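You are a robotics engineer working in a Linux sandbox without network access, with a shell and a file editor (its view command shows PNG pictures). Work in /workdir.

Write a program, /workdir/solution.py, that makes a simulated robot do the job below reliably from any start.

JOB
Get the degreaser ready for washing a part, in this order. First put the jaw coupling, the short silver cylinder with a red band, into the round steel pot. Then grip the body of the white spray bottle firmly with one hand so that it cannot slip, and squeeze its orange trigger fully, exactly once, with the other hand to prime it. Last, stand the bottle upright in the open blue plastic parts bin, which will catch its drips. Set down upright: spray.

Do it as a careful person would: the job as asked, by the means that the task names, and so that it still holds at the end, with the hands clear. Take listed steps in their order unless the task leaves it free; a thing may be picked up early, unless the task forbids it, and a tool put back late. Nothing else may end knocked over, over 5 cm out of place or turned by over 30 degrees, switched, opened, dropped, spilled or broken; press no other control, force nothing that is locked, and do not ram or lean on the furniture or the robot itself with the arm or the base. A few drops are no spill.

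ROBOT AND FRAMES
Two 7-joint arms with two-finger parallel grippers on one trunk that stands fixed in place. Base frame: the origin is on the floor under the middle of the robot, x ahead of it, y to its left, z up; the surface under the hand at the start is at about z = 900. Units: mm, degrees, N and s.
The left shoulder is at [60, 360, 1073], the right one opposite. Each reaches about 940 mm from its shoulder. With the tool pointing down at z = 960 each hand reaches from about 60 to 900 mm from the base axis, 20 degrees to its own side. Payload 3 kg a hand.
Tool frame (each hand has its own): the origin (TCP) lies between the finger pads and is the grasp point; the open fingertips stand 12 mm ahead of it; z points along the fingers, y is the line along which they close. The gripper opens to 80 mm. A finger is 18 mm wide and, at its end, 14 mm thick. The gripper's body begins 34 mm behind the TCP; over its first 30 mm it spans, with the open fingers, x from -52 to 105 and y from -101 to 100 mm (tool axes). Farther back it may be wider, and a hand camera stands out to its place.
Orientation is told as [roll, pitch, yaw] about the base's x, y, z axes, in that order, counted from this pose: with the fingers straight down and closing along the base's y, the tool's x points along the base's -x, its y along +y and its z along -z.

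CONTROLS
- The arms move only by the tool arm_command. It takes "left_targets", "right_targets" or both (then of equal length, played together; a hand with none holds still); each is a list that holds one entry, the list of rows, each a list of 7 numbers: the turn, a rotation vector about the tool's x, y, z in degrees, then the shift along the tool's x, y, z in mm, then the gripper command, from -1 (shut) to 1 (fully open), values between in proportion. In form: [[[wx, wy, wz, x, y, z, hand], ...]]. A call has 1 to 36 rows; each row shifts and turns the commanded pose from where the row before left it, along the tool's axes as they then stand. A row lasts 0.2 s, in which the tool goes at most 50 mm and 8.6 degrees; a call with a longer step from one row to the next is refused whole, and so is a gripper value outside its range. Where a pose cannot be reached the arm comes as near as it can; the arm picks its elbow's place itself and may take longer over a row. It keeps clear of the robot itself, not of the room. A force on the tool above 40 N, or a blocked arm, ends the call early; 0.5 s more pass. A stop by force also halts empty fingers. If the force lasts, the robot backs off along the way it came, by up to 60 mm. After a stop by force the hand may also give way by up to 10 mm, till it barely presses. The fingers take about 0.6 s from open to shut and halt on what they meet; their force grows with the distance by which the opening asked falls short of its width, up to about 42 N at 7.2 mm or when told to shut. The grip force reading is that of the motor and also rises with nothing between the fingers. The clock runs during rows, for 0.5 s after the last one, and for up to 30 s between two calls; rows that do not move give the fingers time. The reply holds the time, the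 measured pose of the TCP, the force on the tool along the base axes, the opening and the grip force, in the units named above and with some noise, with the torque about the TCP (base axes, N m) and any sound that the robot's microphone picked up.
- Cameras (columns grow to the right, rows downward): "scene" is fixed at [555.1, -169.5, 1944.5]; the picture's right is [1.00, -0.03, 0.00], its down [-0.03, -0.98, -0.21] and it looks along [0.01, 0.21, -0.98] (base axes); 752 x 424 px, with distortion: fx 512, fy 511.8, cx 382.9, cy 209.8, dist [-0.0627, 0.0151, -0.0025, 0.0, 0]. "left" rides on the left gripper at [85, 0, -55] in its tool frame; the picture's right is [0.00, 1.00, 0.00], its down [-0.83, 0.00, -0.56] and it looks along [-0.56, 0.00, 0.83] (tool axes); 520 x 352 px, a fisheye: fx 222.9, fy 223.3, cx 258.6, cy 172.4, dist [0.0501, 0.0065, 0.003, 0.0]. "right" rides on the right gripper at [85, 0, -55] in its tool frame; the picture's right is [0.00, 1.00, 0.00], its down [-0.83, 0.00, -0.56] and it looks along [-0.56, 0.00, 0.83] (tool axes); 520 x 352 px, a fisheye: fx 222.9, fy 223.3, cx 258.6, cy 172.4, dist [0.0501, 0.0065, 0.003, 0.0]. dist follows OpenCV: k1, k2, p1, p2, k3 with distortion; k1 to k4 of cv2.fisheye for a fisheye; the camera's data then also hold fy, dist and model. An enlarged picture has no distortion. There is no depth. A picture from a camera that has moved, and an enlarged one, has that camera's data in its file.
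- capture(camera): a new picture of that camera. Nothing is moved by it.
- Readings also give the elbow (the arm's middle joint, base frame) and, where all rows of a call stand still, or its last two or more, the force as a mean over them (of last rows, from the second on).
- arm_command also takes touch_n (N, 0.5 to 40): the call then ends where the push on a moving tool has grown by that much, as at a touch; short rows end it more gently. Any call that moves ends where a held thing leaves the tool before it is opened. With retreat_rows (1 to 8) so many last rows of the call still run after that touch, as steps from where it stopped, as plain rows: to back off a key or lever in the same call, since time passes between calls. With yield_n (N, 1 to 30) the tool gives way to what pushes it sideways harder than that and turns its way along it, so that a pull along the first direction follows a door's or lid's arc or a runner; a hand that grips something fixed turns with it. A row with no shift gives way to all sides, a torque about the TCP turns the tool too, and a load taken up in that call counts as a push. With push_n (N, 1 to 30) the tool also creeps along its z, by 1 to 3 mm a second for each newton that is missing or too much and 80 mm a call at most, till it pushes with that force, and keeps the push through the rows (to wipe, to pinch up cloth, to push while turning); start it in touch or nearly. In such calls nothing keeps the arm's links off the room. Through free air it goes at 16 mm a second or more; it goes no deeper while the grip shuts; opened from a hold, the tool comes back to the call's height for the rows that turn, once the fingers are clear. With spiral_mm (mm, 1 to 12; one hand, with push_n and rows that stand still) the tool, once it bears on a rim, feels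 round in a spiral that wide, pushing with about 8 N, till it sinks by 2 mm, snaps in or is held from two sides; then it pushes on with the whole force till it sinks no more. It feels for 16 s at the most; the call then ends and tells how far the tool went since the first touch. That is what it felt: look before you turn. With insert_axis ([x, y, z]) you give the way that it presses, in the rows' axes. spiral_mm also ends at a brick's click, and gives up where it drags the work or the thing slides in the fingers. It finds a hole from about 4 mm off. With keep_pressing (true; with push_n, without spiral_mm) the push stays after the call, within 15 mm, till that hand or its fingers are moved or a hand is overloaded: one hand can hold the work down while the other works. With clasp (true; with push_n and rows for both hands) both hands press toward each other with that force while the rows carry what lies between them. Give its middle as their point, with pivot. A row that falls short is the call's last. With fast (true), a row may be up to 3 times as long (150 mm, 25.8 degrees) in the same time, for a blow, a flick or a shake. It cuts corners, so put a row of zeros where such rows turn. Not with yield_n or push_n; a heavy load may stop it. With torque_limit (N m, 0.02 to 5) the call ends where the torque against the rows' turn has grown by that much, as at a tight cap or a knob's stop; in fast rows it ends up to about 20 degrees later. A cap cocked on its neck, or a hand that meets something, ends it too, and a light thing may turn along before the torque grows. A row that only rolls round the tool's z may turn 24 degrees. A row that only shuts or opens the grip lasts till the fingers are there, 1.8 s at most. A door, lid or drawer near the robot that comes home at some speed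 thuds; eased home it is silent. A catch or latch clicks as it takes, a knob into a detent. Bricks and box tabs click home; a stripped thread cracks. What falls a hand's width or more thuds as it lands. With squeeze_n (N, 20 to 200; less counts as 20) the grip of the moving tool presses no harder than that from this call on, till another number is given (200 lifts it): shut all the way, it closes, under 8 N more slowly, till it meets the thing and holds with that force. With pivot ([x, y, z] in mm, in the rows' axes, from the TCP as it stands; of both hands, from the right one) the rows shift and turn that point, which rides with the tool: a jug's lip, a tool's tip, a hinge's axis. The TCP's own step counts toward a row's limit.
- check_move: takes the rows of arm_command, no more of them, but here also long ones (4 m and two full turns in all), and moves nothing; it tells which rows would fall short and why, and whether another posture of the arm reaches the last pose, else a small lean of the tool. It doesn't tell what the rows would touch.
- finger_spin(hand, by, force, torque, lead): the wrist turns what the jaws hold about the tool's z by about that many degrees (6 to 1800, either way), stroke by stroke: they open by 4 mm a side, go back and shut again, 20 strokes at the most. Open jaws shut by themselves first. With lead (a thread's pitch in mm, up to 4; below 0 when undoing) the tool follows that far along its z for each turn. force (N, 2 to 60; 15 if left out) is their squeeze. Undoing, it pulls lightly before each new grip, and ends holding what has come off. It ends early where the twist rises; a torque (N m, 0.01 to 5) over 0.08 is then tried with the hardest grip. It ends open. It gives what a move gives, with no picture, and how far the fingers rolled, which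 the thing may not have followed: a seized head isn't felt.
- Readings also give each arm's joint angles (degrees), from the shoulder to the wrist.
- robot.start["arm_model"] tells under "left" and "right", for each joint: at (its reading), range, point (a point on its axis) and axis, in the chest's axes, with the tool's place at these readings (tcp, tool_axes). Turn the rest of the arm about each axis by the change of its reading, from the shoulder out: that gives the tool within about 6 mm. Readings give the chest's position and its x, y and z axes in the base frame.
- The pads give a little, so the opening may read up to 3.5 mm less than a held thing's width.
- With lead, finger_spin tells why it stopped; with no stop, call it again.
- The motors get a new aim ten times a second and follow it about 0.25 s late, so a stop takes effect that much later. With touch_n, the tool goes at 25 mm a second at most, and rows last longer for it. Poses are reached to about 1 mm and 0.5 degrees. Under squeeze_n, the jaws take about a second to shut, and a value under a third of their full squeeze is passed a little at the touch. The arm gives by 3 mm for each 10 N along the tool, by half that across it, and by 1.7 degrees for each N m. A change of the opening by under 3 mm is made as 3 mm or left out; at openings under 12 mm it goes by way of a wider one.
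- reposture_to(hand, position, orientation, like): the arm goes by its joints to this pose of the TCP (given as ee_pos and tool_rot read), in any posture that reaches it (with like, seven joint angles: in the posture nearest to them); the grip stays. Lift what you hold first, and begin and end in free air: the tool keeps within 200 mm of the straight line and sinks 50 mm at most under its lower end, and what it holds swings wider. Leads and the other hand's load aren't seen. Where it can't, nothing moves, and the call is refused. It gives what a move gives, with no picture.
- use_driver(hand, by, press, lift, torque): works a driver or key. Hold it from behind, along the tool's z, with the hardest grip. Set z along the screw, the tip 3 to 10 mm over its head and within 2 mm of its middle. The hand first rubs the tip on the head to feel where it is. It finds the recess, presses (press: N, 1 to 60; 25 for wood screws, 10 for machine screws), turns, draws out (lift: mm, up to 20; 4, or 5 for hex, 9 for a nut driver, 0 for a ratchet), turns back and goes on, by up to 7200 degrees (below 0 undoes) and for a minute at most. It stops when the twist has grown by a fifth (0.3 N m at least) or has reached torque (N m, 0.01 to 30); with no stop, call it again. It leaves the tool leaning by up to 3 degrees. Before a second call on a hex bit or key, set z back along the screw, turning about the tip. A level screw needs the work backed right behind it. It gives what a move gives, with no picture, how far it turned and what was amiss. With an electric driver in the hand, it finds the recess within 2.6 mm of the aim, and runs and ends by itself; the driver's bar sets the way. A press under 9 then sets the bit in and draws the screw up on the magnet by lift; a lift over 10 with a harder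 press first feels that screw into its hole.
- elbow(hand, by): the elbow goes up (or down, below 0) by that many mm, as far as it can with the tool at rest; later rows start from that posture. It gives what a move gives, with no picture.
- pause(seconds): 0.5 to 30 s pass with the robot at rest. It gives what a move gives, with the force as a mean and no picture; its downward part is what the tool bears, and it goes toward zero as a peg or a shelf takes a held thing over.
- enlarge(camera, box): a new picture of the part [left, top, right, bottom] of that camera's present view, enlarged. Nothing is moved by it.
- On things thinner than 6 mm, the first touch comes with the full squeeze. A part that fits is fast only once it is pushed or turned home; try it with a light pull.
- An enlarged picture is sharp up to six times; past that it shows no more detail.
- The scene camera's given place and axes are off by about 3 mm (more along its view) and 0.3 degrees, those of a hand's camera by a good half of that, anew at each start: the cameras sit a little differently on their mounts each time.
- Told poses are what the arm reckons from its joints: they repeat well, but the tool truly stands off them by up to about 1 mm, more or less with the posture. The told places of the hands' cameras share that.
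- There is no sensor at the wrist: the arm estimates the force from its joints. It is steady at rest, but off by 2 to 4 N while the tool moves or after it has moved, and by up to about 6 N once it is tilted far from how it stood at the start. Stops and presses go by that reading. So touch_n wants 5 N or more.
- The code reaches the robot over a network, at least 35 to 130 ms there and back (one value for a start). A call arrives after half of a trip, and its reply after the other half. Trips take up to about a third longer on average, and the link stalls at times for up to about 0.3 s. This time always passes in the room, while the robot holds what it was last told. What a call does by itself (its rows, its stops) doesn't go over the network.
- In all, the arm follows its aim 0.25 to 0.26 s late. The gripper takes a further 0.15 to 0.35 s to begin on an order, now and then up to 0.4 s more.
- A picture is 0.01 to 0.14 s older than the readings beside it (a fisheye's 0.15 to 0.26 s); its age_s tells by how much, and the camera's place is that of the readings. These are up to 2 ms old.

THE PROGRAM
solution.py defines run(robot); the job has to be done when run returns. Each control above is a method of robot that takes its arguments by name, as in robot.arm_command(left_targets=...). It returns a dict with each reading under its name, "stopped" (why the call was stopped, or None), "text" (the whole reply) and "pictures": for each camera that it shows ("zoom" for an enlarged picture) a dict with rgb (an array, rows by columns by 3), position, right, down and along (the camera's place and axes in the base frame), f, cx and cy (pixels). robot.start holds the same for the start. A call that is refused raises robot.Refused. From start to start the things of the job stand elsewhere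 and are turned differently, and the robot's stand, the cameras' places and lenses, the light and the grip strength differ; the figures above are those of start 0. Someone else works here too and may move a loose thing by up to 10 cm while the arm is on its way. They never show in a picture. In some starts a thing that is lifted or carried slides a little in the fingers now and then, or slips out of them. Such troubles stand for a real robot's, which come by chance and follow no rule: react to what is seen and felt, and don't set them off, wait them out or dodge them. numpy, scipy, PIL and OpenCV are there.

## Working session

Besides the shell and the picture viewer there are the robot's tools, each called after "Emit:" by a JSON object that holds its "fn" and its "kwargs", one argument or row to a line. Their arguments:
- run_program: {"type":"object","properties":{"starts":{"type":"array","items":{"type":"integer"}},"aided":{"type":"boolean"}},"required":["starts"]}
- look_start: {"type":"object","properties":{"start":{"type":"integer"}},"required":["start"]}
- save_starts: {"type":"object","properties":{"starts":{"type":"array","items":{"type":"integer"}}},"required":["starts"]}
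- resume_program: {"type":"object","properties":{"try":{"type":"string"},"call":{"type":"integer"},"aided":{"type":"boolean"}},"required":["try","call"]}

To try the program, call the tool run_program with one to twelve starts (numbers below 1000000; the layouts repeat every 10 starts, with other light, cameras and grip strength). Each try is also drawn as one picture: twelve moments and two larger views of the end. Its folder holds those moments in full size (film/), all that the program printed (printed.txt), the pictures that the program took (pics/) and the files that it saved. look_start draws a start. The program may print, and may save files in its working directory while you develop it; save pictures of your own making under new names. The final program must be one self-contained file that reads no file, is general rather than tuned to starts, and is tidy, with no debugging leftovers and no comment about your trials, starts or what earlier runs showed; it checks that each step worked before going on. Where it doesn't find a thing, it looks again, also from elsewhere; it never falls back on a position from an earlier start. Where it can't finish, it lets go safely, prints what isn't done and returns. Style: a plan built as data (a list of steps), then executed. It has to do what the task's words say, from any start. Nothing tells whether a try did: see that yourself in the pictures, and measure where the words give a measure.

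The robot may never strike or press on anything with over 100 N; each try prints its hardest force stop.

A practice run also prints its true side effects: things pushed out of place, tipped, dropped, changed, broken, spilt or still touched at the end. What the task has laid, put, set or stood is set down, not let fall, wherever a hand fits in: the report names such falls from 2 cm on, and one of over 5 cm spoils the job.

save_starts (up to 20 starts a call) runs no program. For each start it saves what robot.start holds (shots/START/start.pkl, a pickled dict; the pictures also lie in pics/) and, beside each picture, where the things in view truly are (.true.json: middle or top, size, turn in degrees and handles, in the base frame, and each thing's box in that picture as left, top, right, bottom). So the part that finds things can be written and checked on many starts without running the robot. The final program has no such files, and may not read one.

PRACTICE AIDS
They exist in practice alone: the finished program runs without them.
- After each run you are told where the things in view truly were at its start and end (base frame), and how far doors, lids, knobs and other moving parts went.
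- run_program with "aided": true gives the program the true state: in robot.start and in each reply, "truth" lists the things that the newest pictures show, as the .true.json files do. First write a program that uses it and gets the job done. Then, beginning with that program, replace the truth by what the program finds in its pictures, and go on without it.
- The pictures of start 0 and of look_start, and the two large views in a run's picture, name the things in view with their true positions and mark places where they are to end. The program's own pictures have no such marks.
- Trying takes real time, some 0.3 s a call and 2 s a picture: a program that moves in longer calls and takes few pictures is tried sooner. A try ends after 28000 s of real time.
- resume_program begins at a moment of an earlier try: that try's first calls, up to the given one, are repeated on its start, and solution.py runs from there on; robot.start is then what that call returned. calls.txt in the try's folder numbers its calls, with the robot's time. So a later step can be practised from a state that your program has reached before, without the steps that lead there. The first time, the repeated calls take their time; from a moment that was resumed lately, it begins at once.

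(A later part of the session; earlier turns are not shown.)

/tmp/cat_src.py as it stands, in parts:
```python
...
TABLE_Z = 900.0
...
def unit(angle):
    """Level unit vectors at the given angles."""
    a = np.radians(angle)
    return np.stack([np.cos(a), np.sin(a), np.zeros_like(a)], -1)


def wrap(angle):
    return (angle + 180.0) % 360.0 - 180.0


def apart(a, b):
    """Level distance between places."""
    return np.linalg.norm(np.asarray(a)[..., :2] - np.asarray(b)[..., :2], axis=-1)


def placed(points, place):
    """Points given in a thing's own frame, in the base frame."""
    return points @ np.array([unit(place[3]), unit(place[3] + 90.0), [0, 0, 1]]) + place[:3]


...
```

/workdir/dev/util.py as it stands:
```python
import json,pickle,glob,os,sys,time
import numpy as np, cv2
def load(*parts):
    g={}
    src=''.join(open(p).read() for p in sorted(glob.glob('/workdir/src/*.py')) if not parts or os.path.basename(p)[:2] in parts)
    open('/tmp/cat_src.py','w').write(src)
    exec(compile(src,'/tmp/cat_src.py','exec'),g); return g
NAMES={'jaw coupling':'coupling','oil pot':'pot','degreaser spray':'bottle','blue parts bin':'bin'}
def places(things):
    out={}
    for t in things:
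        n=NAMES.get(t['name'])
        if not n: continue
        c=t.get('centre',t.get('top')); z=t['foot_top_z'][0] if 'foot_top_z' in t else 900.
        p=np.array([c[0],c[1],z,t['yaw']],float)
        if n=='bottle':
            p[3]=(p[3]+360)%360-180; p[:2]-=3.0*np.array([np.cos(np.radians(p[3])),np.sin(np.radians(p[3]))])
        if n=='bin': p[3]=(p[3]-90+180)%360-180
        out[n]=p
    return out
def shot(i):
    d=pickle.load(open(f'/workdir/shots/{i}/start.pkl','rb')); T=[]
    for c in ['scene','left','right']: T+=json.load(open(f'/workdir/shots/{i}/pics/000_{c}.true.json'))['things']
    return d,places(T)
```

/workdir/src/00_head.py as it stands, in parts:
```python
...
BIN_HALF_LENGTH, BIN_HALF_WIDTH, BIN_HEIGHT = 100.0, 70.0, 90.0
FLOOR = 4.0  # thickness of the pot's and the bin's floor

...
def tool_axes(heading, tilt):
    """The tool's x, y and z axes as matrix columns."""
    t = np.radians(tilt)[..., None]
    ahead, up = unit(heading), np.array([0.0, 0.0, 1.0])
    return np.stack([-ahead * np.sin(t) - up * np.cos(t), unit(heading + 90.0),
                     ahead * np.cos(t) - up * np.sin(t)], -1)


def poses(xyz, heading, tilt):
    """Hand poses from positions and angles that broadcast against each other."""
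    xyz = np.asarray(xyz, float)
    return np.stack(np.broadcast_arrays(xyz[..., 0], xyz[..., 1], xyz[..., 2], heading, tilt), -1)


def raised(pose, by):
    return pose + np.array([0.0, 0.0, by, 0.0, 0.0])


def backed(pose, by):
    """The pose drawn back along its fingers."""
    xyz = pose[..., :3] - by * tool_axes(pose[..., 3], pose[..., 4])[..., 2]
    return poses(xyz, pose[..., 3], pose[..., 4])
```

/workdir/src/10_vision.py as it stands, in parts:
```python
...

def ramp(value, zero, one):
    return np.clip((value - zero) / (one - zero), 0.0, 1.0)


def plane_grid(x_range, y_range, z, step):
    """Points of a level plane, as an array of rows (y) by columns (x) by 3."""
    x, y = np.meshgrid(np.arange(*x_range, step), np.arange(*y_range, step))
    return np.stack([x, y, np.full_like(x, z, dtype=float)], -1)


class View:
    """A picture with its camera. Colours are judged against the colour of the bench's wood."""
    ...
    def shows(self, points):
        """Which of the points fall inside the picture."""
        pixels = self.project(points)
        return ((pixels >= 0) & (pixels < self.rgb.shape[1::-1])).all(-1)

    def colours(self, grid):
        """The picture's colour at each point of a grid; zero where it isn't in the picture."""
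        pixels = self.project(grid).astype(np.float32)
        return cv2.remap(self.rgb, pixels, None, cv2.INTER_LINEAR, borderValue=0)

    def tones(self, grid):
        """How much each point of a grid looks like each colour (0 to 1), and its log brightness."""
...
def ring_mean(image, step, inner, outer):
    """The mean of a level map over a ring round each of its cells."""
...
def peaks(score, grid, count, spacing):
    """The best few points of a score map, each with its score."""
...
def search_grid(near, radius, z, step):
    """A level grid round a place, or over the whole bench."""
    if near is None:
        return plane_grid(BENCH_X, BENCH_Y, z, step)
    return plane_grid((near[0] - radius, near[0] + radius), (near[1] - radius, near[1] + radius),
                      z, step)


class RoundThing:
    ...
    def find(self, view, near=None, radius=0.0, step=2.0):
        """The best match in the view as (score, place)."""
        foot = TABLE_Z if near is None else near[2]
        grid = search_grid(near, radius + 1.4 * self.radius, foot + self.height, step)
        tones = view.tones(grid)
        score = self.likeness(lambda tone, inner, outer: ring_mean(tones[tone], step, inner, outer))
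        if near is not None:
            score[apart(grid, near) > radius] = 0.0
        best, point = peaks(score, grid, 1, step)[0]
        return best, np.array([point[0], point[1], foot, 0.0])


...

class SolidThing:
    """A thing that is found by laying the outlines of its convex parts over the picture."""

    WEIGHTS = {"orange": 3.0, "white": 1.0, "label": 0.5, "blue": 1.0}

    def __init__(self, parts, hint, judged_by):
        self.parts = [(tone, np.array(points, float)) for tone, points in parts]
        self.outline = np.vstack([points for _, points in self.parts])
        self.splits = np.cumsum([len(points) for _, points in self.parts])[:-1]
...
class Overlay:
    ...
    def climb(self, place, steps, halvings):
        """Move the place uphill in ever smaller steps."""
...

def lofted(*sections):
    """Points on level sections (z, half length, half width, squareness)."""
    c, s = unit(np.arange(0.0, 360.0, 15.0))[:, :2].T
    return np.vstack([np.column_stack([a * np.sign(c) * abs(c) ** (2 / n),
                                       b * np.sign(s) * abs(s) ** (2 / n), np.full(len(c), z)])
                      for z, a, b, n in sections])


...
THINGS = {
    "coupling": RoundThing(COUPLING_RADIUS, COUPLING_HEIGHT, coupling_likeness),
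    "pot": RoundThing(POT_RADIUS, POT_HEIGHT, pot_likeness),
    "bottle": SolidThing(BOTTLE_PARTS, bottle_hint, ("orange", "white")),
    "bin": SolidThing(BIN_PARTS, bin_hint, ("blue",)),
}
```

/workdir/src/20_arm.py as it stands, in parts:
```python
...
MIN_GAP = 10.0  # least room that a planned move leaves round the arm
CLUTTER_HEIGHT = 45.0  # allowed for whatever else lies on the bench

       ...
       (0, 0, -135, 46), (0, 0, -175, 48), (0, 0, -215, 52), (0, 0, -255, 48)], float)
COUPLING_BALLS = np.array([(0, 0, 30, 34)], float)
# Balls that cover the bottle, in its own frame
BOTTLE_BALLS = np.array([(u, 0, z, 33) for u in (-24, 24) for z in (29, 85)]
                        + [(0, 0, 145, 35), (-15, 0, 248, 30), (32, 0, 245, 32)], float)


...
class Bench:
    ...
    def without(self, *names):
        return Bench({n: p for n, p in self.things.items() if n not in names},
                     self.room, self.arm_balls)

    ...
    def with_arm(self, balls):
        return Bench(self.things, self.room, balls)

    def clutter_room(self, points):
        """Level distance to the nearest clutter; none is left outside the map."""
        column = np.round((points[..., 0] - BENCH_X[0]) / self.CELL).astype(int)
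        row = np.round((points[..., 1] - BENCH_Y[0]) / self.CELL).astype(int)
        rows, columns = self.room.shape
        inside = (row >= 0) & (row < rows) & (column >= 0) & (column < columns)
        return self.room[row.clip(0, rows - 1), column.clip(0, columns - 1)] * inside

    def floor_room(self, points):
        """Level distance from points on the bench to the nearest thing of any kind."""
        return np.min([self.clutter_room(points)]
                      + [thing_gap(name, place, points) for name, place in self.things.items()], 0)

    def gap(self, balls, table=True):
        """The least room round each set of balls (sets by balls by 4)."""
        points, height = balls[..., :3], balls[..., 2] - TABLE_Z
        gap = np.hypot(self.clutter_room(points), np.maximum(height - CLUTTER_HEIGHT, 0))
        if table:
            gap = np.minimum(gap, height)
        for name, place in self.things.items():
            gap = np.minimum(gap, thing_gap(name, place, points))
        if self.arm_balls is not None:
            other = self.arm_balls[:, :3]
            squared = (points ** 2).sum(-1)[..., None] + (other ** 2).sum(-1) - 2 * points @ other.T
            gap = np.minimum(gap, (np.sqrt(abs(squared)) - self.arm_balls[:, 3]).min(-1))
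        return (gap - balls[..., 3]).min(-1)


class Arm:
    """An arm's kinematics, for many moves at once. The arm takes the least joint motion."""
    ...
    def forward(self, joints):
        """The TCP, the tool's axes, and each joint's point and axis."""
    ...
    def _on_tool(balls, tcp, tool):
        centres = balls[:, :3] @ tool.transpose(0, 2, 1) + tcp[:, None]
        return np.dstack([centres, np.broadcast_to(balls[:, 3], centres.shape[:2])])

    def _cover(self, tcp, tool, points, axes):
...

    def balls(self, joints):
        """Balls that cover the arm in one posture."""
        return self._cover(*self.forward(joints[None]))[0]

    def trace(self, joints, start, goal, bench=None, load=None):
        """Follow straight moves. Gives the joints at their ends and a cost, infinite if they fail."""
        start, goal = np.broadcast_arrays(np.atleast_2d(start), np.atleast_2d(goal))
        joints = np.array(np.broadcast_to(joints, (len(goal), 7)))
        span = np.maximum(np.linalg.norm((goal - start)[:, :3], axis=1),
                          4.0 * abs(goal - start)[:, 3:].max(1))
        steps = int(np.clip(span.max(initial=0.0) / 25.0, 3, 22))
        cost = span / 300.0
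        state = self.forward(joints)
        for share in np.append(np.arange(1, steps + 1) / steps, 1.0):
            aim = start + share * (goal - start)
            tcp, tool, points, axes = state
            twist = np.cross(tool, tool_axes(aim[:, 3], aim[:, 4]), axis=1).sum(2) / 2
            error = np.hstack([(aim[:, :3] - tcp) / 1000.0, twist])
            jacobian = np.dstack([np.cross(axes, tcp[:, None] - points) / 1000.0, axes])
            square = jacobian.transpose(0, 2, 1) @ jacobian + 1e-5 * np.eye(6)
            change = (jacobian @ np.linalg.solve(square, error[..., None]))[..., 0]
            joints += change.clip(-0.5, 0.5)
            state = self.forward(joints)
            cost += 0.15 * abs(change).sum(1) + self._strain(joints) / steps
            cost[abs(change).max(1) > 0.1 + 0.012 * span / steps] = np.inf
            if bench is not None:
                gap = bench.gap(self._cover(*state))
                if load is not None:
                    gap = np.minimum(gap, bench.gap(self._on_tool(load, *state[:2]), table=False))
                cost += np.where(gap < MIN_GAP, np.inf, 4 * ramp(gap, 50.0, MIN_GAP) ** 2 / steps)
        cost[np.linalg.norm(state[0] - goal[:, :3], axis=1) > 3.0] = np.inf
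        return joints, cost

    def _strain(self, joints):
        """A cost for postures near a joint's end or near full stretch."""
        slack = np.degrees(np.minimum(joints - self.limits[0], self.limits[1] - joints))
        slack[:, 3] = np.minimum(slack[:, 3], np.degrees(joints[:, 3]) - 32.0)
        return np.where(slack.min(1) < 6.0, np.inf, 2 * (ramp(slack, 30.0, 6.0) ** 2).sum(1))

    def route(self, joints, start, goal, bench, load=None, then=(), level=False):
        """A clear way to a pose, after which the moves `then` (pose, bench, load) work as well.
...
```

View /tmp/a.png

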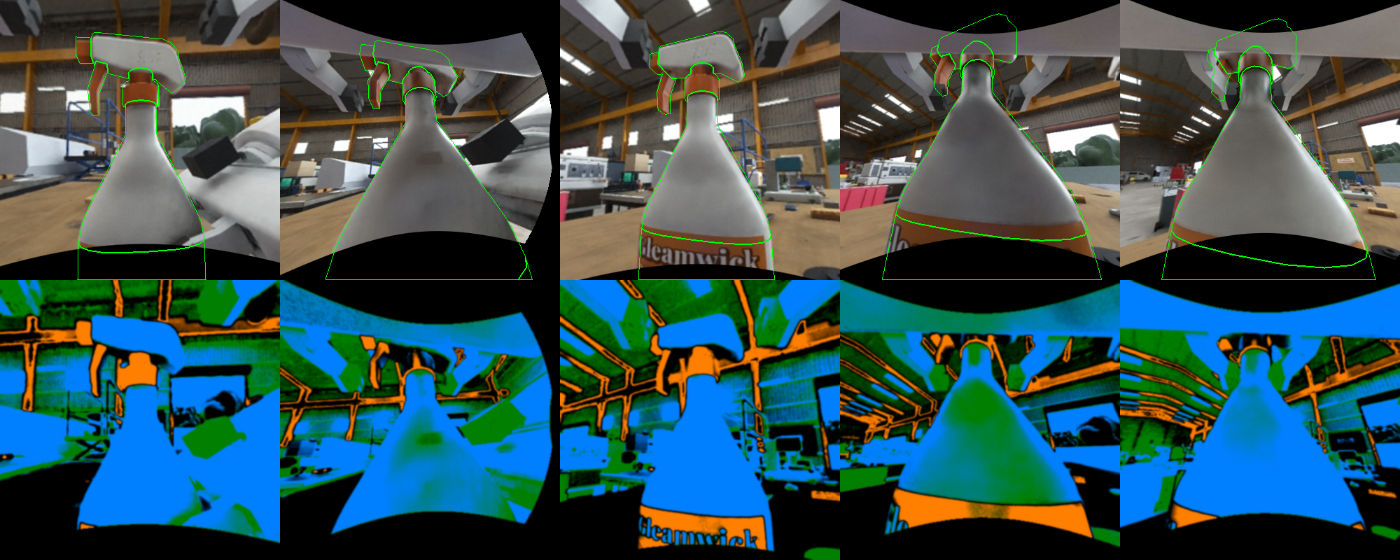

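```bash
cd /workdir; python - <<'EOF'
p='src/10_vision.py'; s=open(p).read()
a=s.index('class SolidThing:'); b=s.index('def lofted(')
new='''def climb(merit, place, steps, halvings):
    """Move a place uphill in ever smaller steps; a step of 0 holds that number."""
    moves = [move for move in np.diag(np.array(steps, float)) if move.any()]
    moves += [a + sign * b for i, a in enumerate(moves) for b in moves[:i] for sign in (1, -1)]
    place, best = np.array(place, float), merit(place)
    for level in range(halvings):
        for _ in range(8):
            before = best
            for move in moves:
                for trial in (place + move / 2 ** level, place - move / 2 ** level):
                    value = merit(trial)
                    if value > best:
                        place, best = trial, value
            if best == before:
                break
    place[3] = wrap(place[3])
    return place


class SolidThing:
    """A thing that is found by laying the outlines of its convex parts over the picture."""

    def __init__(self, parts, hint, judged_by):
        self.parts = [(tone, np.array(points, float)) for tone, points in parts]
        self.outline = np.vstack([points for _, points in self.parts])
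        self.splits = np.cumsum([len(points) for _, points in self.parts])[:-1]
        self.tones = sorted({tone for tone, _ in parts})
        self.hint, self.judged_by = hint, judged_by

    def find(self, view, near=None, radius=0.0):
        """The best match in the view, turned any way, as (score, place)."""
        foot = TABLE_Z if near is None else near[2]
        grid = search_grid(near, radius + 70.0, foot, 4.0)
        hint = self.hint(lambda tone, z, inner, outer:
                         ring_mean(view.tones(grid + [0, 0, z])[tone], 4.0, inner, outer))
        if near is not None:
            hint[apart(grid, near) > radius] = 0.0
        matches = [(0.0, np.array([0.0, 0.0, foot, 0.0]))]
        for score, point in peaks(hint, grid, 3, 70.0):
            if score > 0.05:
                overlay = Overlay(self, view, np.append(point, 0.0), 100)
                turned = sorted((np.append(point, yaw) for yaw in range(-180, 180, 15)),
                                key=overlay.gain, reverse=True)
                place = max((climb(overlay.gain, start, (12, 12, 0, 10), 2) for start in turned[:5]),
                            key=overlay.gain)
                matches.append(self.confirm(view, place, turns=(0, 180)))
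        return max(matches, key=lambda match: match[0])

    def confirm(self, view, place, turns=(0,)):
        """The best match of the colours near a place, as (score, place)."""
        overlay = Overlay(self, view, place, 300)
        place = max((climb(overlay.gain, place + [0, 0, 0, turn], (6, 6, 0, 6), 4) for turn in turns),
                    key=overlay.gain)
        return overlay.agreement(place), place

    def measure(self, view, place):
        """The best match of the edges near a place, as (score, place)."""
        overlay = Overlay(self, view, place, 400)
        for blur in (3.0, 1.2):
            overlay.find_edges(blur)
            place = climb(overlay.edge_fit, place, (blur, blur, 0, blur), 3)
        return overlay.edge_fit(place), place


class Overlay:
    """A distortion-free cut of a view round a thing, on which the thing's model is drawn."""

    WEIGHTS = {"orange": 3.0, "white": 1.0, "label": 0.5, "blue": 1.0}

    def __init__(self, thing, view, place, size):
        self.thing, self.eye, self.size = thing, view.position, size
        outline = placed(thing.outline, place)
        shown = view.shows(outline)
        rays = (outline[shown] if shown.sum() > 3 else outline) - self.eye
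        rays /= np.linalg.norm(rays, axis=1, keepdims=True)
        along = rays.max(0) + rays.min(0)
        along /= np.linalg.norm(along)
        right = view.axes[0] - along * (view.axes[0] @ along)
        right /= np.linalg.norm(right)
        self.axes = np.array([right, np.cross(along, right), along])
        local = rays @ self.axes.T
        self.f = size / 2 / min(1.3 * abs(local[:, :2] / local[:, 2:]).max(), 1.5)
        cut = self.eye + plane_grid((-size / 2, size / 2), (-size / 2, size / 2), self.f, 1.0) @ self.axes
        self.rgb, tones = view.colours(cut), view.tones(cut)
        self.seen = tones["seen"]
        self.maps = {tone: cv2.GaussianBlur(tones[tone], (0, 0), 1.1) for tone in thing.tones}
        against = tones["wood"] + 0.4 * (1 - tones["wood"]) if "blue" in thing.tones else 1.0
        self.gains = {tone: self.WEIGHTS[tone] * (share - against * (1 - share)) * self.seen
                      for tone, share in self.maps.items()}
        self.slopes = None

    def masks(self, place):
        """Where each of the thing's colours shows if it stands at the place."""
        thing = self.thing
        local = (placed(thing.outline, place) - self.eye) @ self.axes.T
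        pixels = 16 * (self.f * local[:, :2] / np.maximum(local[:, 2:], 1.0) + self.size / 2)
        pixels = np.split(pixels.round().astype(np.int32), thing.splits)
        eye = (self.eye - place[:3]) @ np.array([unit(place[3]), unit(place[3] + 90), [0, 0, 1]]).T
        depth = [np.linalg.norm(eye - np.clip(eye, p.min(0), p.max(0))) for _, p in thing.parts]
        drawn = np.zeros((self.size, self.size), np.uint8)
        for i in np.argsort(depth)[::-1]:
            number = 1 + thing.tones.index(thing.parts[i][0])
            cv2.fillConvexPoly(drawn, cv2.convexHull(pixels[i]), number, shift=4)
        return {tone: (drawn == 1 + i).view(np.uint8) for i, tone in enumerate(thing.tones)}

    def gain(self, place):
        return sum(cv2.mean(self.gains[tone], mask)[0] * cv2.countNonZero(mask)
                   for tone, mask in self.masks(place).items())

    def agreement(self, place):
        """The share of the telling parts that shows their colour; 0 if most are out of view."""
        masks = self.masks(place)
        shares = []
        for tone in self.thing.judged_by:
            seen = cv2.mean(self.seen, masks[tone])[0]
            shares.append(cv2.mean(self.maps[tone], masks[tone])[0] / seen if seen > 0.5 else 0.0)
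        return min(shares)

    def find_edges(self, blur):
        smooth = cv2.GaussianBlur(np.log(self.rgb + 15.0), (0, 0), blur)
        inside = cv2.erode(self.seen, np.ones((int(5 * blur),) * 2), borderValue=0)
        self.slopes = np.stack(np.gradient(smooth, axis=(1, 0)), -1) * blur, inside

    def edge_fit(self, place):
        """How much of the model's outline runs along edges of the picture (0 to 1)."""
        masks = self.masks(place)
        shapes = [sum(masks.values())] + ([masks["orange"]] if "orange" in masks else [])
        lines = [line[:, 0] for shape in shapes
                 for line in cv2.findContours(shape, cv2.RETR_LIST, cv2.CHAIN_APPROX_NONE)[0]]
        if not lines:
            return 0.0
        columns, rows = np.vstack(lines).T
        normals = np.vstack([np.roll(line, 3, 0) - np.roll(line, -3, 0) for line in lines])
        normals = normals[:, ::-1] * [1, -1] / (np.linalg.norm(normals, axis=1)[:, None] + 1e-6)
        slopes, inside = (image[rows, columns] for image in self.slopes)
        across = np.linalg.norm(np.einsum("pcd,pd->pc", slopes, normals), axis=1)
        along = np.linalg.norm(np.einsum("pcd,pd->pc", slopes, normals[:, ::-1] * [1, -1]), axis=1)
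        strength = np.maximum(across - along, 0.0)
        return float((inside * strength / (strength + 0.12)).sum() / (inside.sum() + 50.0))


'''
open(p,'w').write(s[:a]+new+s[b:])
EOF
cat > dev/t_close.py <<'EOF'
import sys; sys.path.insert(0,'dev')
from util import *
g=load('00','10'); globals().update(g)
d='runs/006_start9/'; rng=np.random.default_rng(0); ims=[]
for n in ('pretrig','attrig','preneck','atneck','overbin'):
    r=pickle.load(open(d+n+'.pkl','rb')); T=places(r['truth'])['bottle']; v=View(r['pictures']['left'])
    for k in (2,2,4,6,40):
        t=time.time(); e=rng.normal(0,1,4)*[k,k,0,min(k,4)]; s,p=THINGS['bottle'].measure(v,T+e); R=np.array([unit(T[3]),unit(T[3]+90)])
        print(n,np.round(e),round(s,2),'du,dv',np.round(R@(p-T)[:3],1),'dyaw',round(wrap(p[3]-T[3]),1),round(time.time()-t,2))
EOF
python dev/t_close.py
```

```text
pretrig [ 0. -0.  0.  0.] 0.47 du,dv [-0.8 -4.4] dyaw 0.8 0.24
pretrig [-1.  1.  0.  2.] 0.47 du,dv [-0.5 -3.7] dyaw 0.1 0.22
pretrig [-3. -5. -0.  0.] 0.46 du,dv [-0.6 -4.3] dyaw 0.2 0.2
pretrig [-14.  -1.  -0.  -3.] 0.21 du,dv [-13.4  -4.3] dyaw 7.1 0.22
pretrig [-22. -13.   0.   4.] 0.16 du,dv [-23.4  -7.5] dyaw 5.7 0.24
attrig [-0.  3. -0.  1.] 0.41 du,dv [0.1 0.3] dyaw 1.5 0.24
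attrig [ 2.  0. -0. -2.] 0.4 du,dv [-0.1 -0.9] dyaw 2.2 0.22
attrig [-2.  1. -0. -1.] 0.4 du,dv [-0.3  0. ] dyaw 2.2 0.3
attrig [-1.  3.  0.  1.] 0.4 du,dv [-0.3 -0.3] dyaw 1.7 0.26
attrig [-26.  -5.   0.   6.] 0.16 du,dv [-33.1  -5.2] dyaw 2.2 0.25
preneck [-3.  3.  0.  2.] 0.48 du,dv [ 1.5 -1.8] dyaw 0.8 0.22
preneck [ 1. -1.  0.  4.] 0.48 du,dv [ 1.6 -1.7] dyaw 1.1 0.2
preneck [ 7.  5.  0. -5.] 0.49 du,dv [ 1.5 -1.6] dyaw 0.7 0.23
preneck [-0.  4. -0.  2.] 0.48 du,dv [ 1.5 -1.7] dyaw 1.7 0.23
preneck [17. 28. -0. -3.] 0.13 du,dv [14.8 32.2] dyaw -1.1 0.2
atneck [-1. -2.  0. -1.] 0.45 du,dv [ 0.9 -0.1] dyaw 0.2 0.26
atneck [ 1. -1.  0.  3.] 0.45 du,dv [ 1.2 -0.4] dyaw 0.4 0.23
atneck [ 3. -9.  0.  3.] 0.45 du,dv [ 1.  -0.3] dyaw 0.6 0.23
atneck [ 6. -4.  0. -5.] 0.42 du,dv [1.6 0.5] dyaw -2.3 0.16
atneck [-26.  37.   0.   8.] 0.11 du,dv [-13.9  37.1] dyaw 1.7 0.24
overbin [ 0. -1. -0. -2.] 0.41 du,dv [0.9 0.3] dyaw -0.7 0.27
overbin [-3.  1.  0.  3.] 0.42 du,dv [0.5 0. ] dyaw 0.8 0.22
overbin [-3.  7. -0.  6.] 0.41 du,dv [0.7 0.5] dyaw -0.2 0.21
overbin [-3. -4.  0.  4.] 0.42 du,dv [0.8 0.1] dyaw 0.8 0.21
overbin [  6. -23.  -0.  -6.] 0.2 du,dv [ -2.6 -15. ] dyaw -7.4 0.2
```

```bash
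cd /workdir; python - <<'EOF'
p='src/10_vision.py'; s=open(p).read()
old='''        return best, np.array([point[0], point[1], foot, 0.0])
'''
new=old+'''
    def confirm(self, view, place, turns=()):
        """The best match near a place, as (score, place)."""
        return self.find(view, place, 22.0, 1.5)

    def measure(self, view, place):
        """The best match close to a place, finely, as (score, place)."""
        return self.find(view, place, 14.0, 0.5)
'''
s=s.replace(old,new); open(p,'w').write(s)
EOF
cat > dev/t_pot.py <<'EOF'
import sys; sys.path.insert(0,'dev')
from util import *
g=load('00','10'); globals().update(g)
for st in (9,0,4,19):
  d=f'runs/008_start{st}/'; W=View(pickle.load(open(f'shots/{st}/start.pkl','rb'))['pictures']['right']).wood
  for n in ('overpot','inrim','down','inpot'):
    r=pickle.load(open(d+n+'.pkl','rb')); T=places(r['truth']); v=View(r['pictures']['right']); out=''
    for name in ('pot','coupling'):
        if name in T:
            t=time.time(); s,p=THINGS[name].measure(v,T[name]+[3,-3,0,0]); out+=f' | {name} {s:.2f} {np.round((p-T[name])[:2],1)} off:{THINGS[name].measure(v,T[name]+[40,-30,0,0])[0]:.2f}'
    print(st,n,out)
EOF
python dev/t_pot.py
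```

```text
9 overpot  | pot 0.52 [1.1 1.1] off:0.02 | coupling 0.87 [2.6 1.1] off:0.07
9 inrim  | pot 0.57 [1.1 1.1] off:0.10 | coupling 0.88 [2.1 1.1] off:0.05
9 down  | pot 0.77 [2.6 1.1] off:0.04 | coupling 0.91 [2.1 1.1] off:0.15
9 inpot  | pot 0.91 [1.6 1.1] off:0.02 | coupling 0.97 [1.6 1.1] off:0.10
0 overpot  | pot 0.93 [ 0.6 -1.4] off:0.03 | coupling 0.47 [-2.9 -1.4] off:0.10
0 inrim  | pot 0.68 [ 2.1 -1.9] off:0.07 | coupling 0.31 [ 4.1 -7.9] off:0.09
0 down  | pot 0.76 [ 1.1 -1.4] off:0.09 | coupling 0.30 [-0.9 -2.4] off:0.08
0 inpot  | pot 0.94 [ 0.1 -1.4] off:0.02 | coupling 0.49 [-2.9 -0.9] off:0.04
4 overpot  | pot 0.42 [ 0.6 -0.9] off:0.02 | coupling 0.87 [-0.4 -0.9] off:0.09
4 inrim  | pot 0.59 [0.6 0.1] off:0.09 | coupling 0.83 [0.6 0.1] off:0.17
4 down  | pot 0.70 [1.1 0.1] off:0.11 | coupling 0.89 [0.1 0.1] off:0.16
4 inpot  | pot 0.79 [ 0.1 -0.9] off:0.08 | coupling 0.97 [0.6 0.1] off:0.10
19 overpot  | pot 0.54 [ 0.1 -1.4] off:0.02 | coupling 0.85 [-0.4 -0.9] off:0.13
19 inrim  | pot 0.57 [ 0.6 -0.4] off:0.10 | coupling 0.89 [-1.4  0.1] off:0.17
19 down  | pot 0.78 [-0.9 -0.9] off:0.16 | coupling 0.90 [0.1 0.1] off:0.15
19 inpot  | pot 0.93 [-1.4  0.6] off:0.02 | coupling 0.97 [-0.9  0.1] off:0.08
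```

```bash
cd /workdir; python - <<'EOF'
p='src/00_head.py'; s=open(p).read()
a=s.index('def backed(')
s=s[:a]+'''def backed(pose, by):
    """The pose drawn back along its fingers, or straight up where these point steeply down."""
    tilt = np.where(pose[..., 4] > 60.0, 90.0, pose[..., 4])
    return poses(pose[..., :3] - by * tool_axes(pose[..., 3], tilt)[..., 2], pose[..., 3], pose[..., 4])


'''
s=s.replace("FLOOR = 4.0  # thickness of the pot's and the bin's floor","POT_FLOOR, BIN_FLOOR = 6.0, 4.0  # above the bench")
open(p,'w').write(s)

p='src/10_vision.py'; s=open(p).read()
s=s.replace('''    def confirm(self, view, place, turns=()):''','''    def confirm(self, view, place):''')
s=s.rstrip()+'''


def identify(name, views, near=None):
    """The place of a thing on which the views agree best, with each view's match; or None."""
    thing, best, most = THINGS[name], None, SURE
    for finder in views:
        score, guess = thing.find(finder, near, MOVED_AT_MOST)
        if score > FAINT:
            matches = [(view, *thing.confirm(view, guess)) for view in views]
            matches = [match for match in matches if match[1] > FAINT and apart(match[2], guess) < 30]
            support = sum(score for _, score, _ in matches)
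            if support > most:
                best, most = matches, support
    return best


def mean_place(matches):
    """The mean of the places that the views gave, the sure and the near ones counting most."""
    places = np.array([place for _, _, place in matches])
    places[:, 3] = places[0, 3] + wrap(places[:, 3] - places[0, 3])
    weights = [(score / np.linalg.norm(view.position - place[:3])) ** 2 for view, score, place in matches]
    return np.average(places, 0, weights)


'''
s=s.replace('''def ramp(value''','''FAINT, SURE = 0.28, 0.5  # scores of a match that is worth following, and of one that counts as found
MOVED_AT_MOST = 130.0  # how far round its last place a thing is looked for first


def ramp(value''',1)
open(p,'w').write(s)

p='src/20_arm.py'; s=open(p).read()
s=s.replace('''            other = self.arm_balls[:, :3]
            squared = (points ** 2).sum(-1)[..., None] + (other ** 2).sum(-1) - 2 * points @ other.T
            gap = np.minimum(gap, (np.sqrt(abs(squared)) - self.arm_balls[:, 3]).min(-1))
''','''            other, radii = self.arm_balls[..., :3].transpose(0, 2, 1), self.arm_balls[:, None, :, 3]
            squared = (points ** 2).sum(-1)[..., None] + (other ** 2).sum(1)[:, None] - 2 * points @ other
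            gap = np.minimum(gap, (np.sqrt(abs(squared)) - radii).min(-1))
''')
a=s.index('    def balls(self, joints):')
s=s[:a]+'''    def balls(self, joints):
        """Balls that cover the arm in each of the postures."""
        return self._cover(*self.forward(np.atleast_2d(joints)))

    def _gap(self, state, bench, load):
        gap = bench.gap(self._cover(*state))
        if load is not None:
            gap = np.minimum(gap, bench.gap(self._on_tool(load, *state[:2]), table=False))
        return gap

    def _strain(self, joints):
        """A cost for postures near a joint's end or near full stretch, and the least slack."""
        slack = np.degrees(np.minimum(joints - self.limits[0], self.limits[1] - joints))
        slack[:, 3] = np.minimum(slack[:, 3], np.degrees(joints[:, 3]) - 32.0)
        return 2 * (ramp(slack, 30.0, MIN_SLACK) ** 2).sum(1), slack.min(1)

    def trace(self, joints, start, moves, margin=0.0):
        """Follow straight moves, each (poses, bench, load), for many cases at once.

        Gives the joints at the end and a cost, which is infinite where the moves can't be made.
        An arm that starts too near to something may move, as long as it gets no nearer.
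        """
        start, *goals = np.broadcast_arrays(np.atleast_2d(start), *[move[0] for move in moves])
        joints = np.array(np.broadcast_to(joints, (len(start), 7)))
        cost = np.zeros(len(start))
        for goal, (_, bench, load) in zip(goals, moves):
            alive = np.isfinite(cost)
            if alive.any():
                joints[alive], more = self._follow(joints[alive], start[alive], goal[alive],
                                                   bench.cases(alive), load, margin)
                cost[alive] += more
            start = goal
        return joints, cost

    def _follow(self, joints, start, goal, bench, load, margin):
        span = np.maximum(np.linalg.norm((goal - start)[:, :3], axis=1),
                          4.0 * abs(goal - start)[:, 3:].max(1))
        steps = int(np.clip(span.max() / 25.0, 2, 22))
        cost, state = span / 300.0, self.forward(joints)
        least_gap = np.minimum(MIN_GAP + margin, self._gap(state, bench, load) - 0.5)
        least_slack = np.minimum(MIN_SLACK + margin, self._strain(joints)[1] - 0.5)
        for share in np.append(np.arange(1, steps + 1) / steps, 1.0):
            aim = start + share * (goal - start)
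            tcp, tool, points, axes = state
            twist = np.cross(tool, tool_axes(aim[:, 3], aim[:, 4]), axis=1).sum(2) / 2
            error = np.hstack([(aim[:, :3] - tcp) / 1000.0, twist])
            jacobian = np.dstack([np.cross(axes, tcp[:, None] - points) / 1000.0, axes])
            square = jacobian.transpose(0, 2, 1) @ jacobian + 1e-5 * np.eye(6)
            change = (jacobian @ np.linalg.solve(square, error[..., None]))[..., 0]
            joints = joints + change.clip(-0.5, 0.5)
            state = self.forward(joints)
            gap, (strain, slack) = self._gap(state, bench, load), self._strain(joints)
            cost += 0.15 * abs(change).sum(1) + (strain + 4 * ramp(gap, 60.0, MIN_GAP) ** 2) / steps
            lurches = abs(change).max(1) > 0.1 + 0.012 * span / steps
            cost[lurches | (gap < least_gap) | (slack < least_slack)] = np.inf
        cost[np.linalg.norm(state[0] - goal[:, :3], axis=1) > 3.0] = np.inf
        return joints, cost

    def route(self, joints, start, goal, bench, load=None, then=()):
        """Waypoints of a clear way to a pose, after which the moves `then` work too; or None.

        With a load, the way keeps the goal's tilt and height.
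        """
        random = np.random.default_rng(0)
        for count in (100, 600):
            shares = np.stack([random.uniform(0, 0.5, count), random.uniform(0.5, 1, count)])
            detours = random.uniform([-240, -240, 0, -30, -10], [120, 240, 260, 30, 40],
                                     (2, count, 5)) * random.uniform(0, 1, (count, 1))
            ways = start + shares[..., None] * (goal - start) + detours
            ways[:, 0] = [start + (goal - start) / 3, goal - (goal - start) / 3]
            ways[:, 1], ways[:, 2] = raised(goal, OVERHEAD), raised(start, OVERHEAD)
            ways[:, 3:9] = [[start], [goal]]
            ways[:, 3:9, 2] = np.maximum(ways[:, 3:9, 2], TABLE_Z + np.linspace(200, 460, 6))
            ways[..., 4] = np.minimum(ways[..., 4], 90.0)
            if load is not None:
                ways[..., 2], ways[..., 4] = goal[2], goal[4]
            _, cost = self.trace(joints, start, [(pose, bench, load) for pose in (*ways, goal)] + list(then))
            best = int(np.argmin(cost))
            if np.isfinite(cost[best]):
                return [goal] if best == 0 else [*ways[:, best], goal]
        return None


'''
s=s.replace('''CLUTTER_HEIGHT = 45.0''','''MIN_SLACK = 5.0  # least angle that it leaves before a joint's end
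OVERHEAD = 150.0  # a plain way to a pose comes down on it from this high
CLUTTER_HEIGHT = 45.0''',1)
s=s.replace('''    def clutter_room(self''','''    def cases(self, chosen):
        """The bench for some of many cases, where the other arm stands differently in each."""
        if self.arm_balls is None or len(self.arm_balls) == 1:
            return self
        return self.with_arm(self.arm_balls[chosen])

    def clutter_room(self''',1)
s=s.replace("COUPLING_BALLS = np.array([(0, 0, 30, 34)], float)\n# Balls that cover the bottle, in its own frame\nBOTTLE_BALLS = np.array([(u, 0, z, 33) for u in (-24, 24) for z in (29, 85)]\n                        + [(0, 0, 145, 35), (-15, 0, 248, 30), (32, 0, 245, 32)], float)\n",
"""# Balls that cover a thing that is carried, in its own frame
LOAD_BALLS = {
    "coupling": np.array([(0, 0, 26, 34)], float),
    "bottle": np.array([(u, 0, z, 33) for u in (-24, 24) for z in (27, 85)]
                       + [(0, 0, 145, 35), (-15, 0, 248, 30), (32, 0, 245, 32)], float),
}
""")
open(p,'w').write(s)
EOF
cat > src/30_hand.py <<'EOF'
# --------------------------------------------------------------------------------------------
# Driving a hand
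# --------------------------------------------------------------------------------------------

FAST, LOADED, SLOW, CREEP = 44.0, 26.0, 14.0, 4.0  # longest step of a row
WIDE_OPEN = 80.0
ROWS_PER_CALL = 36


class Setback(Exception):
    """A step went otherwise than planned. The job goes on from a new look at the bench."""


class Hand:
    """One arm with its gripper."""

    def __init__(self, robot, name):
        start = robot.start
        self.robot, self.name, self.reading = robot, name, start
        self.arm = Arm(start["arm_model"][name], start["chest position"], start["chest axes"])
        self.side = 1.0 if name == "left" else -1.0
        self.parking = np.array([300.0, self.side * 430.0, 1290.0, 0.0, 90.0])
        self.grip_order = 1.0

    def _read(self, what):
        return np.array(self.reading[f"{self.name}_{what}"], float)

    @property
    def joints(self):
        return np.radians(self._read("joint angles"))

    @property
    def width(self):
        return float(self._read("grip_width"))

    @property
    def squeeze(self):
        return float(self._read("grasp_force"))

    @property
    def axes(self):
        turn = Rotation.from_euler("xyz", self._read("tool_rot"), degrees=True).as_matrix()
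        return turn * [-1.0, 1.0, -1.0]

    @property
    def pose(self):
        _, y, z = self.axes.T
        heading = np.degrees(np.arctan2(-y[0], y[1]))
        return poses(self._read("ee_pos"), heading, np.degrees(np.arctan2(-z[2], z @ unit(heading))))

    def _send(self, rows, **options):
        """Play rows; gives the reason if they were stopped."""
        rows = [[*map(float, row), self.grip_order] for row in rows]
        for first in range(0, len(rows), ROWS_PER_CALL):
            targets = {f"{self.name}_targets": [rows[first:first + ROWS_PER_CALL]]}
            self.reading = self.robot.arm_command(**targets, **options)
            if self.reading["stopped"]:
                return self.reading["stopped"]
        return None

    def _rows(self, goal, step):
        """Rows along the straight way to a pose, eased in and out."""
        start, axes = self.pose, self.axes
        span = max(np.linalg.norm((goal - start)[:3]), 6.0 * np.linalg.norm((goal - start)[3:]))
        count = int(np.pi / 2 * span / step) + 1
        rows, at = [], start
        for share in np.sin(np.pi / 2 * np.arange(1, count + 1) / count) ** 2:
            pose = start + share * (goal - start)
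            turned = tool_axes(pose[3], pose[4])
            rows.append([*Rotation.from_matrix(axes.T @ turned).as_rotvec(degrees=True),
                         *(pose - at)[:3] @ axes])
            at, axes = pose, turned
        return rows

    def move(self, goal, step=FAST):
        """Go straight to a pose through free air."""
        if np.linalg.norm(goal - self.pose) < 0.8:
            return
        stopped = self._send(self._rows(goal, step))
        if stopped:
            raise Setback(f"the {self.name} hand was {stopped}")
        if np.linalg.norm(goal - self.pose) > 12.0:
            raise Setback(f"the {self.name} hand fell short of a pose")

    def feel(self, goal, force):
        """Go gently toward a pose till something is touched. Gives the distance that is left."""
        self._send(self._rows(goal, CREEP), touch_n=force)
        return float(np.linalg.norm((goal - self.pose)[:3]))

    def open_to(self, width):
        self.grip_order = float(np.clip(2.0 * width / WIDE_OPEN - 1.0, -1.0, 1.0))
        for _ in range(3):
            if abs(self.width - width) < 1.0:
                break
            self._send(np.zeros((3, 6)))

    def shut(self):
        """Shut the fingers with full force. Gives the width of what they hold."""
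        self.grip_order = -1.0
        self._send(np.zeros((6, 6)))
        return self.width

    def settle(self):
        self.reading = self.robot.pause(seconds=0.5)


EOF
cat > src/40_planner.py <<'EOF'
# --------------------------------------------------------------------------------------------
# Choosing hands, grips and places
# --------------------------------------------------------------------------------------------

# Where the pads' middle goes in the thing's frame, and the hand's heading against the thing's yaw
Grip = namedtuple("Grip", "u z turn tilt")
Carry = namedtuple("Carry", "thing hand grip source target container")
Prime = namedtuple("Prime", "holder hold squeezer squeeze")

CARRYING_GRIPS = {
    "coupling": [Grip(0, 53, 0, tilt) for tilt in (90, 75)],
    "bottle": [Grip(0, 190, side * turn, tilt)
               for side in (-1, 1) for turn, tilt in ((85, 10), (70, 15), (75, 20), (50, 10))],
}
BODY_GRIPS = [Grip(-27, 98, 0, 30)]
TRIGGER_GRIPS = [Grip(15.5, 205.5, side * 90, 15) for side in (-1, 1)]
CONTAINER = {"coupling": "pot", "bottle": "bin"}
STANDOFF = 110.0  # from where a hand goes straight in
CARRY_COST = 12.0
PLANNING_MARGIN = 3.0
PAD_MIDDLE = 3.0  # ahead of the TCP


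def grip_pose(place, grip):
    heading = wrap(place[..., 3] + grip.turn)
    fingers = tool_axes(heading, np.full_like(heading, grip.tilt))[..., 2]
    pads = place[..., :3] + grip.u * unit(place[..., 3]) + [0.0, 0.0, grip.z]
    return poses(pads - PAD_MIDDLE * fingers, heading, grip.tilt)


def load_balls(name, grip):
    """Balls that cover a gripped thing, in the tool's axes."""
    pose, balls = grip_pose(np.zeros(4), grip), LOAD_BALLS[name]
    return np.column_stack([(balls[:, :3] - pose[:3]) @ tool_axes(pose[3], pose[4]), balls[:, 3]])


def turned_about(points, yaws):
    """Places at each of the points with each of the yaws."""
    return np.array([(*point[:3], yaw) for point in points for yaw in yaws], float).reshape(-1, 4)


def places_inside(name, container):
    """The ways in which a thing may stand in its container."""
    if name == "coupling":
        return turned_about([container[:3] + [0, 0, POT_FLOOR]], range(-120, 121, 15))
    return turned_about([container[:3] + [0, 0, BIN_FLOOR]],
                        [container[3] + end + skew for end in (0, 180) for skew in range(-36, 37, 12)])


def reach(hand, targets, bench, last_bench):
    """The joints and the cost with which a parked hand gets to each pose by the plain way."""
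    joints, cost = np.zeros((len(targets), 7)), np.full(len(targets), np.inf)
    offset = targets[:, :3] - hand.arm.shoulder
    outward = np.degrees(np.arctan2(offset[:, 1], offset[:, 0]))
    likely = (abs(wrap(targets[:, 3] - outward)) < 110.0) & (np.linalg.norm(offset, axis=1) < 1000.0)
    before, bench = backed(targets[likely], STANDOFF), bench.cases(likely)
    joints[likely], cost[likely] = hand.arm.trace(
        hand.joints, hand.pose, [(raised(before, OVERHEAD), bench, None), (before, bench, None),
                                 (targets[likely], last_bench.cases(likely), None)], PLANNING_MARGIN)
    return joints, cost


class Relay:
    """The carries that can bring a thing from where it is, over free spots, into its container."""

    def __init__(self, name, hands, bench):
        self.name, self.hands, self.bench = name, hands, bench.without(name)
        now, round_thing = bench.things[name], name == "coupling"
        sources = turned_about([now], range(-120, 121, 15) if round_thing else [now[3]])
        spots = plane_grid((480, 860), (-330, 340), TABLE_Z, 45.0).reshape(-1, 3)
        spots = turned_about(spots[self.bench.floor_room(spots) > 80.0],
                             range(-90, 91, 45) if round_thing else range(-180, 180, 20))
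        goals = places_inside(name, bench.things[CONTAINER[name]])
        self.places = np.vstack([sources, spots, goals])
        number = np.arange(len(self.places))
        self.is_source, self.is_goal = number < len(sources), number >= len(sources) + len(spots)
        self.links = [self._links(hand, grip) for hand in hands for grip in CARRYING_GRIPS[name]]

    def _links(self, hand, grip):
        """The places that a hand can serve with a grip, and the cost of each carry between them."""
        targets = grip_pose(self.places, grip)
        inside = self.bench.without("pot") if self.name == "coupling" else self.bench
        joints, cost = map(np.concatenate, zip(
            reach(hand, targets[~self.is_goal], self.bench, self.bench),
            reach(hand, targets[self.is_goal], self.bench, inside)))
        served = np.flatnonzero(np.isfinite(cost))
        swing = abs(joints[served, None] - joints[served])
        costs = CARRY_COST + cost[served, None] + cost[served] + 0.5 * swing.sum(-1)
        costs[swing.max(-1, initial=0.0) > 2.4] = np.inf
        return hand, grip, served, costs

    def spread(self, ending):
        """The cost from each place on, given the cost of ending up at each."""
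        ahead = ending.copy()
        for _ in range(3):
            for _, _, served, costs in self.links:
                onward = (costs + ahead[served]).min(1, initial=np.inf)
                ahead[served] = np.minimum(ahead[served], onward)
        return ahead

    def to_container(self):
        return self.spread(np.where(self.is_goal, 0.0, np.inf))

    def first_carries(self, ahead):
        """The carries from the present place that leave least to do, cheapest first."""
        options = []
        for hand, grip, served, costs in self.links:
            sources = self.is_source[served]
            total = costs[sources][:, ~sources] + ahead[served[~sources]]
            for best in np.argsort(total, axis=None)[:4]:
                i, j = np.unravel_index(best, total.shape)
                source, target = served[sources][i], served[~sources][j]
                container = CONTAINER[self.name] if self.is_goal[target] else None
                options.append((total[i, j], Carry(self.name, hand, grip, self.places[source],
                                                   self.places[target], container)))
        return [carry for cost, carry in sorted(options, key=lambda option: option[0]) if cost < np.inf]

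    def primings(self):
        """For each place, the cost of priming the bottle there, and the way to do it."""
        least, ways = np.full(len(self.places), np.inf), [None] * len(self.places)
        for holder, squeezer in (self.hands, self.hands[::-1]):
            for hold in BODY_GRIPS:
                joints, cost = reach(holder, grip_pose(self.places, hold), self.bench, self.bench)
                held = np.flatnonzero(np.isfinite(cost) & ~self.is_goal)
                bench = self.bench.with_arm(holder.arm.balls(joints[held]))
                for squeeze in TRIGGER_GRIPS:
                    _, more = reach(squeezer, grip_pose(self.places[held], squeeze), bench, bench)
                    for i, total in zip(held, cost[held] + more):
                        if total < least[i]:
                            least[i], ways[i] = total, Prime(holder, hold, squeezer, squeeze)
        return least, ways


EOF
```

```text
(no output)
```

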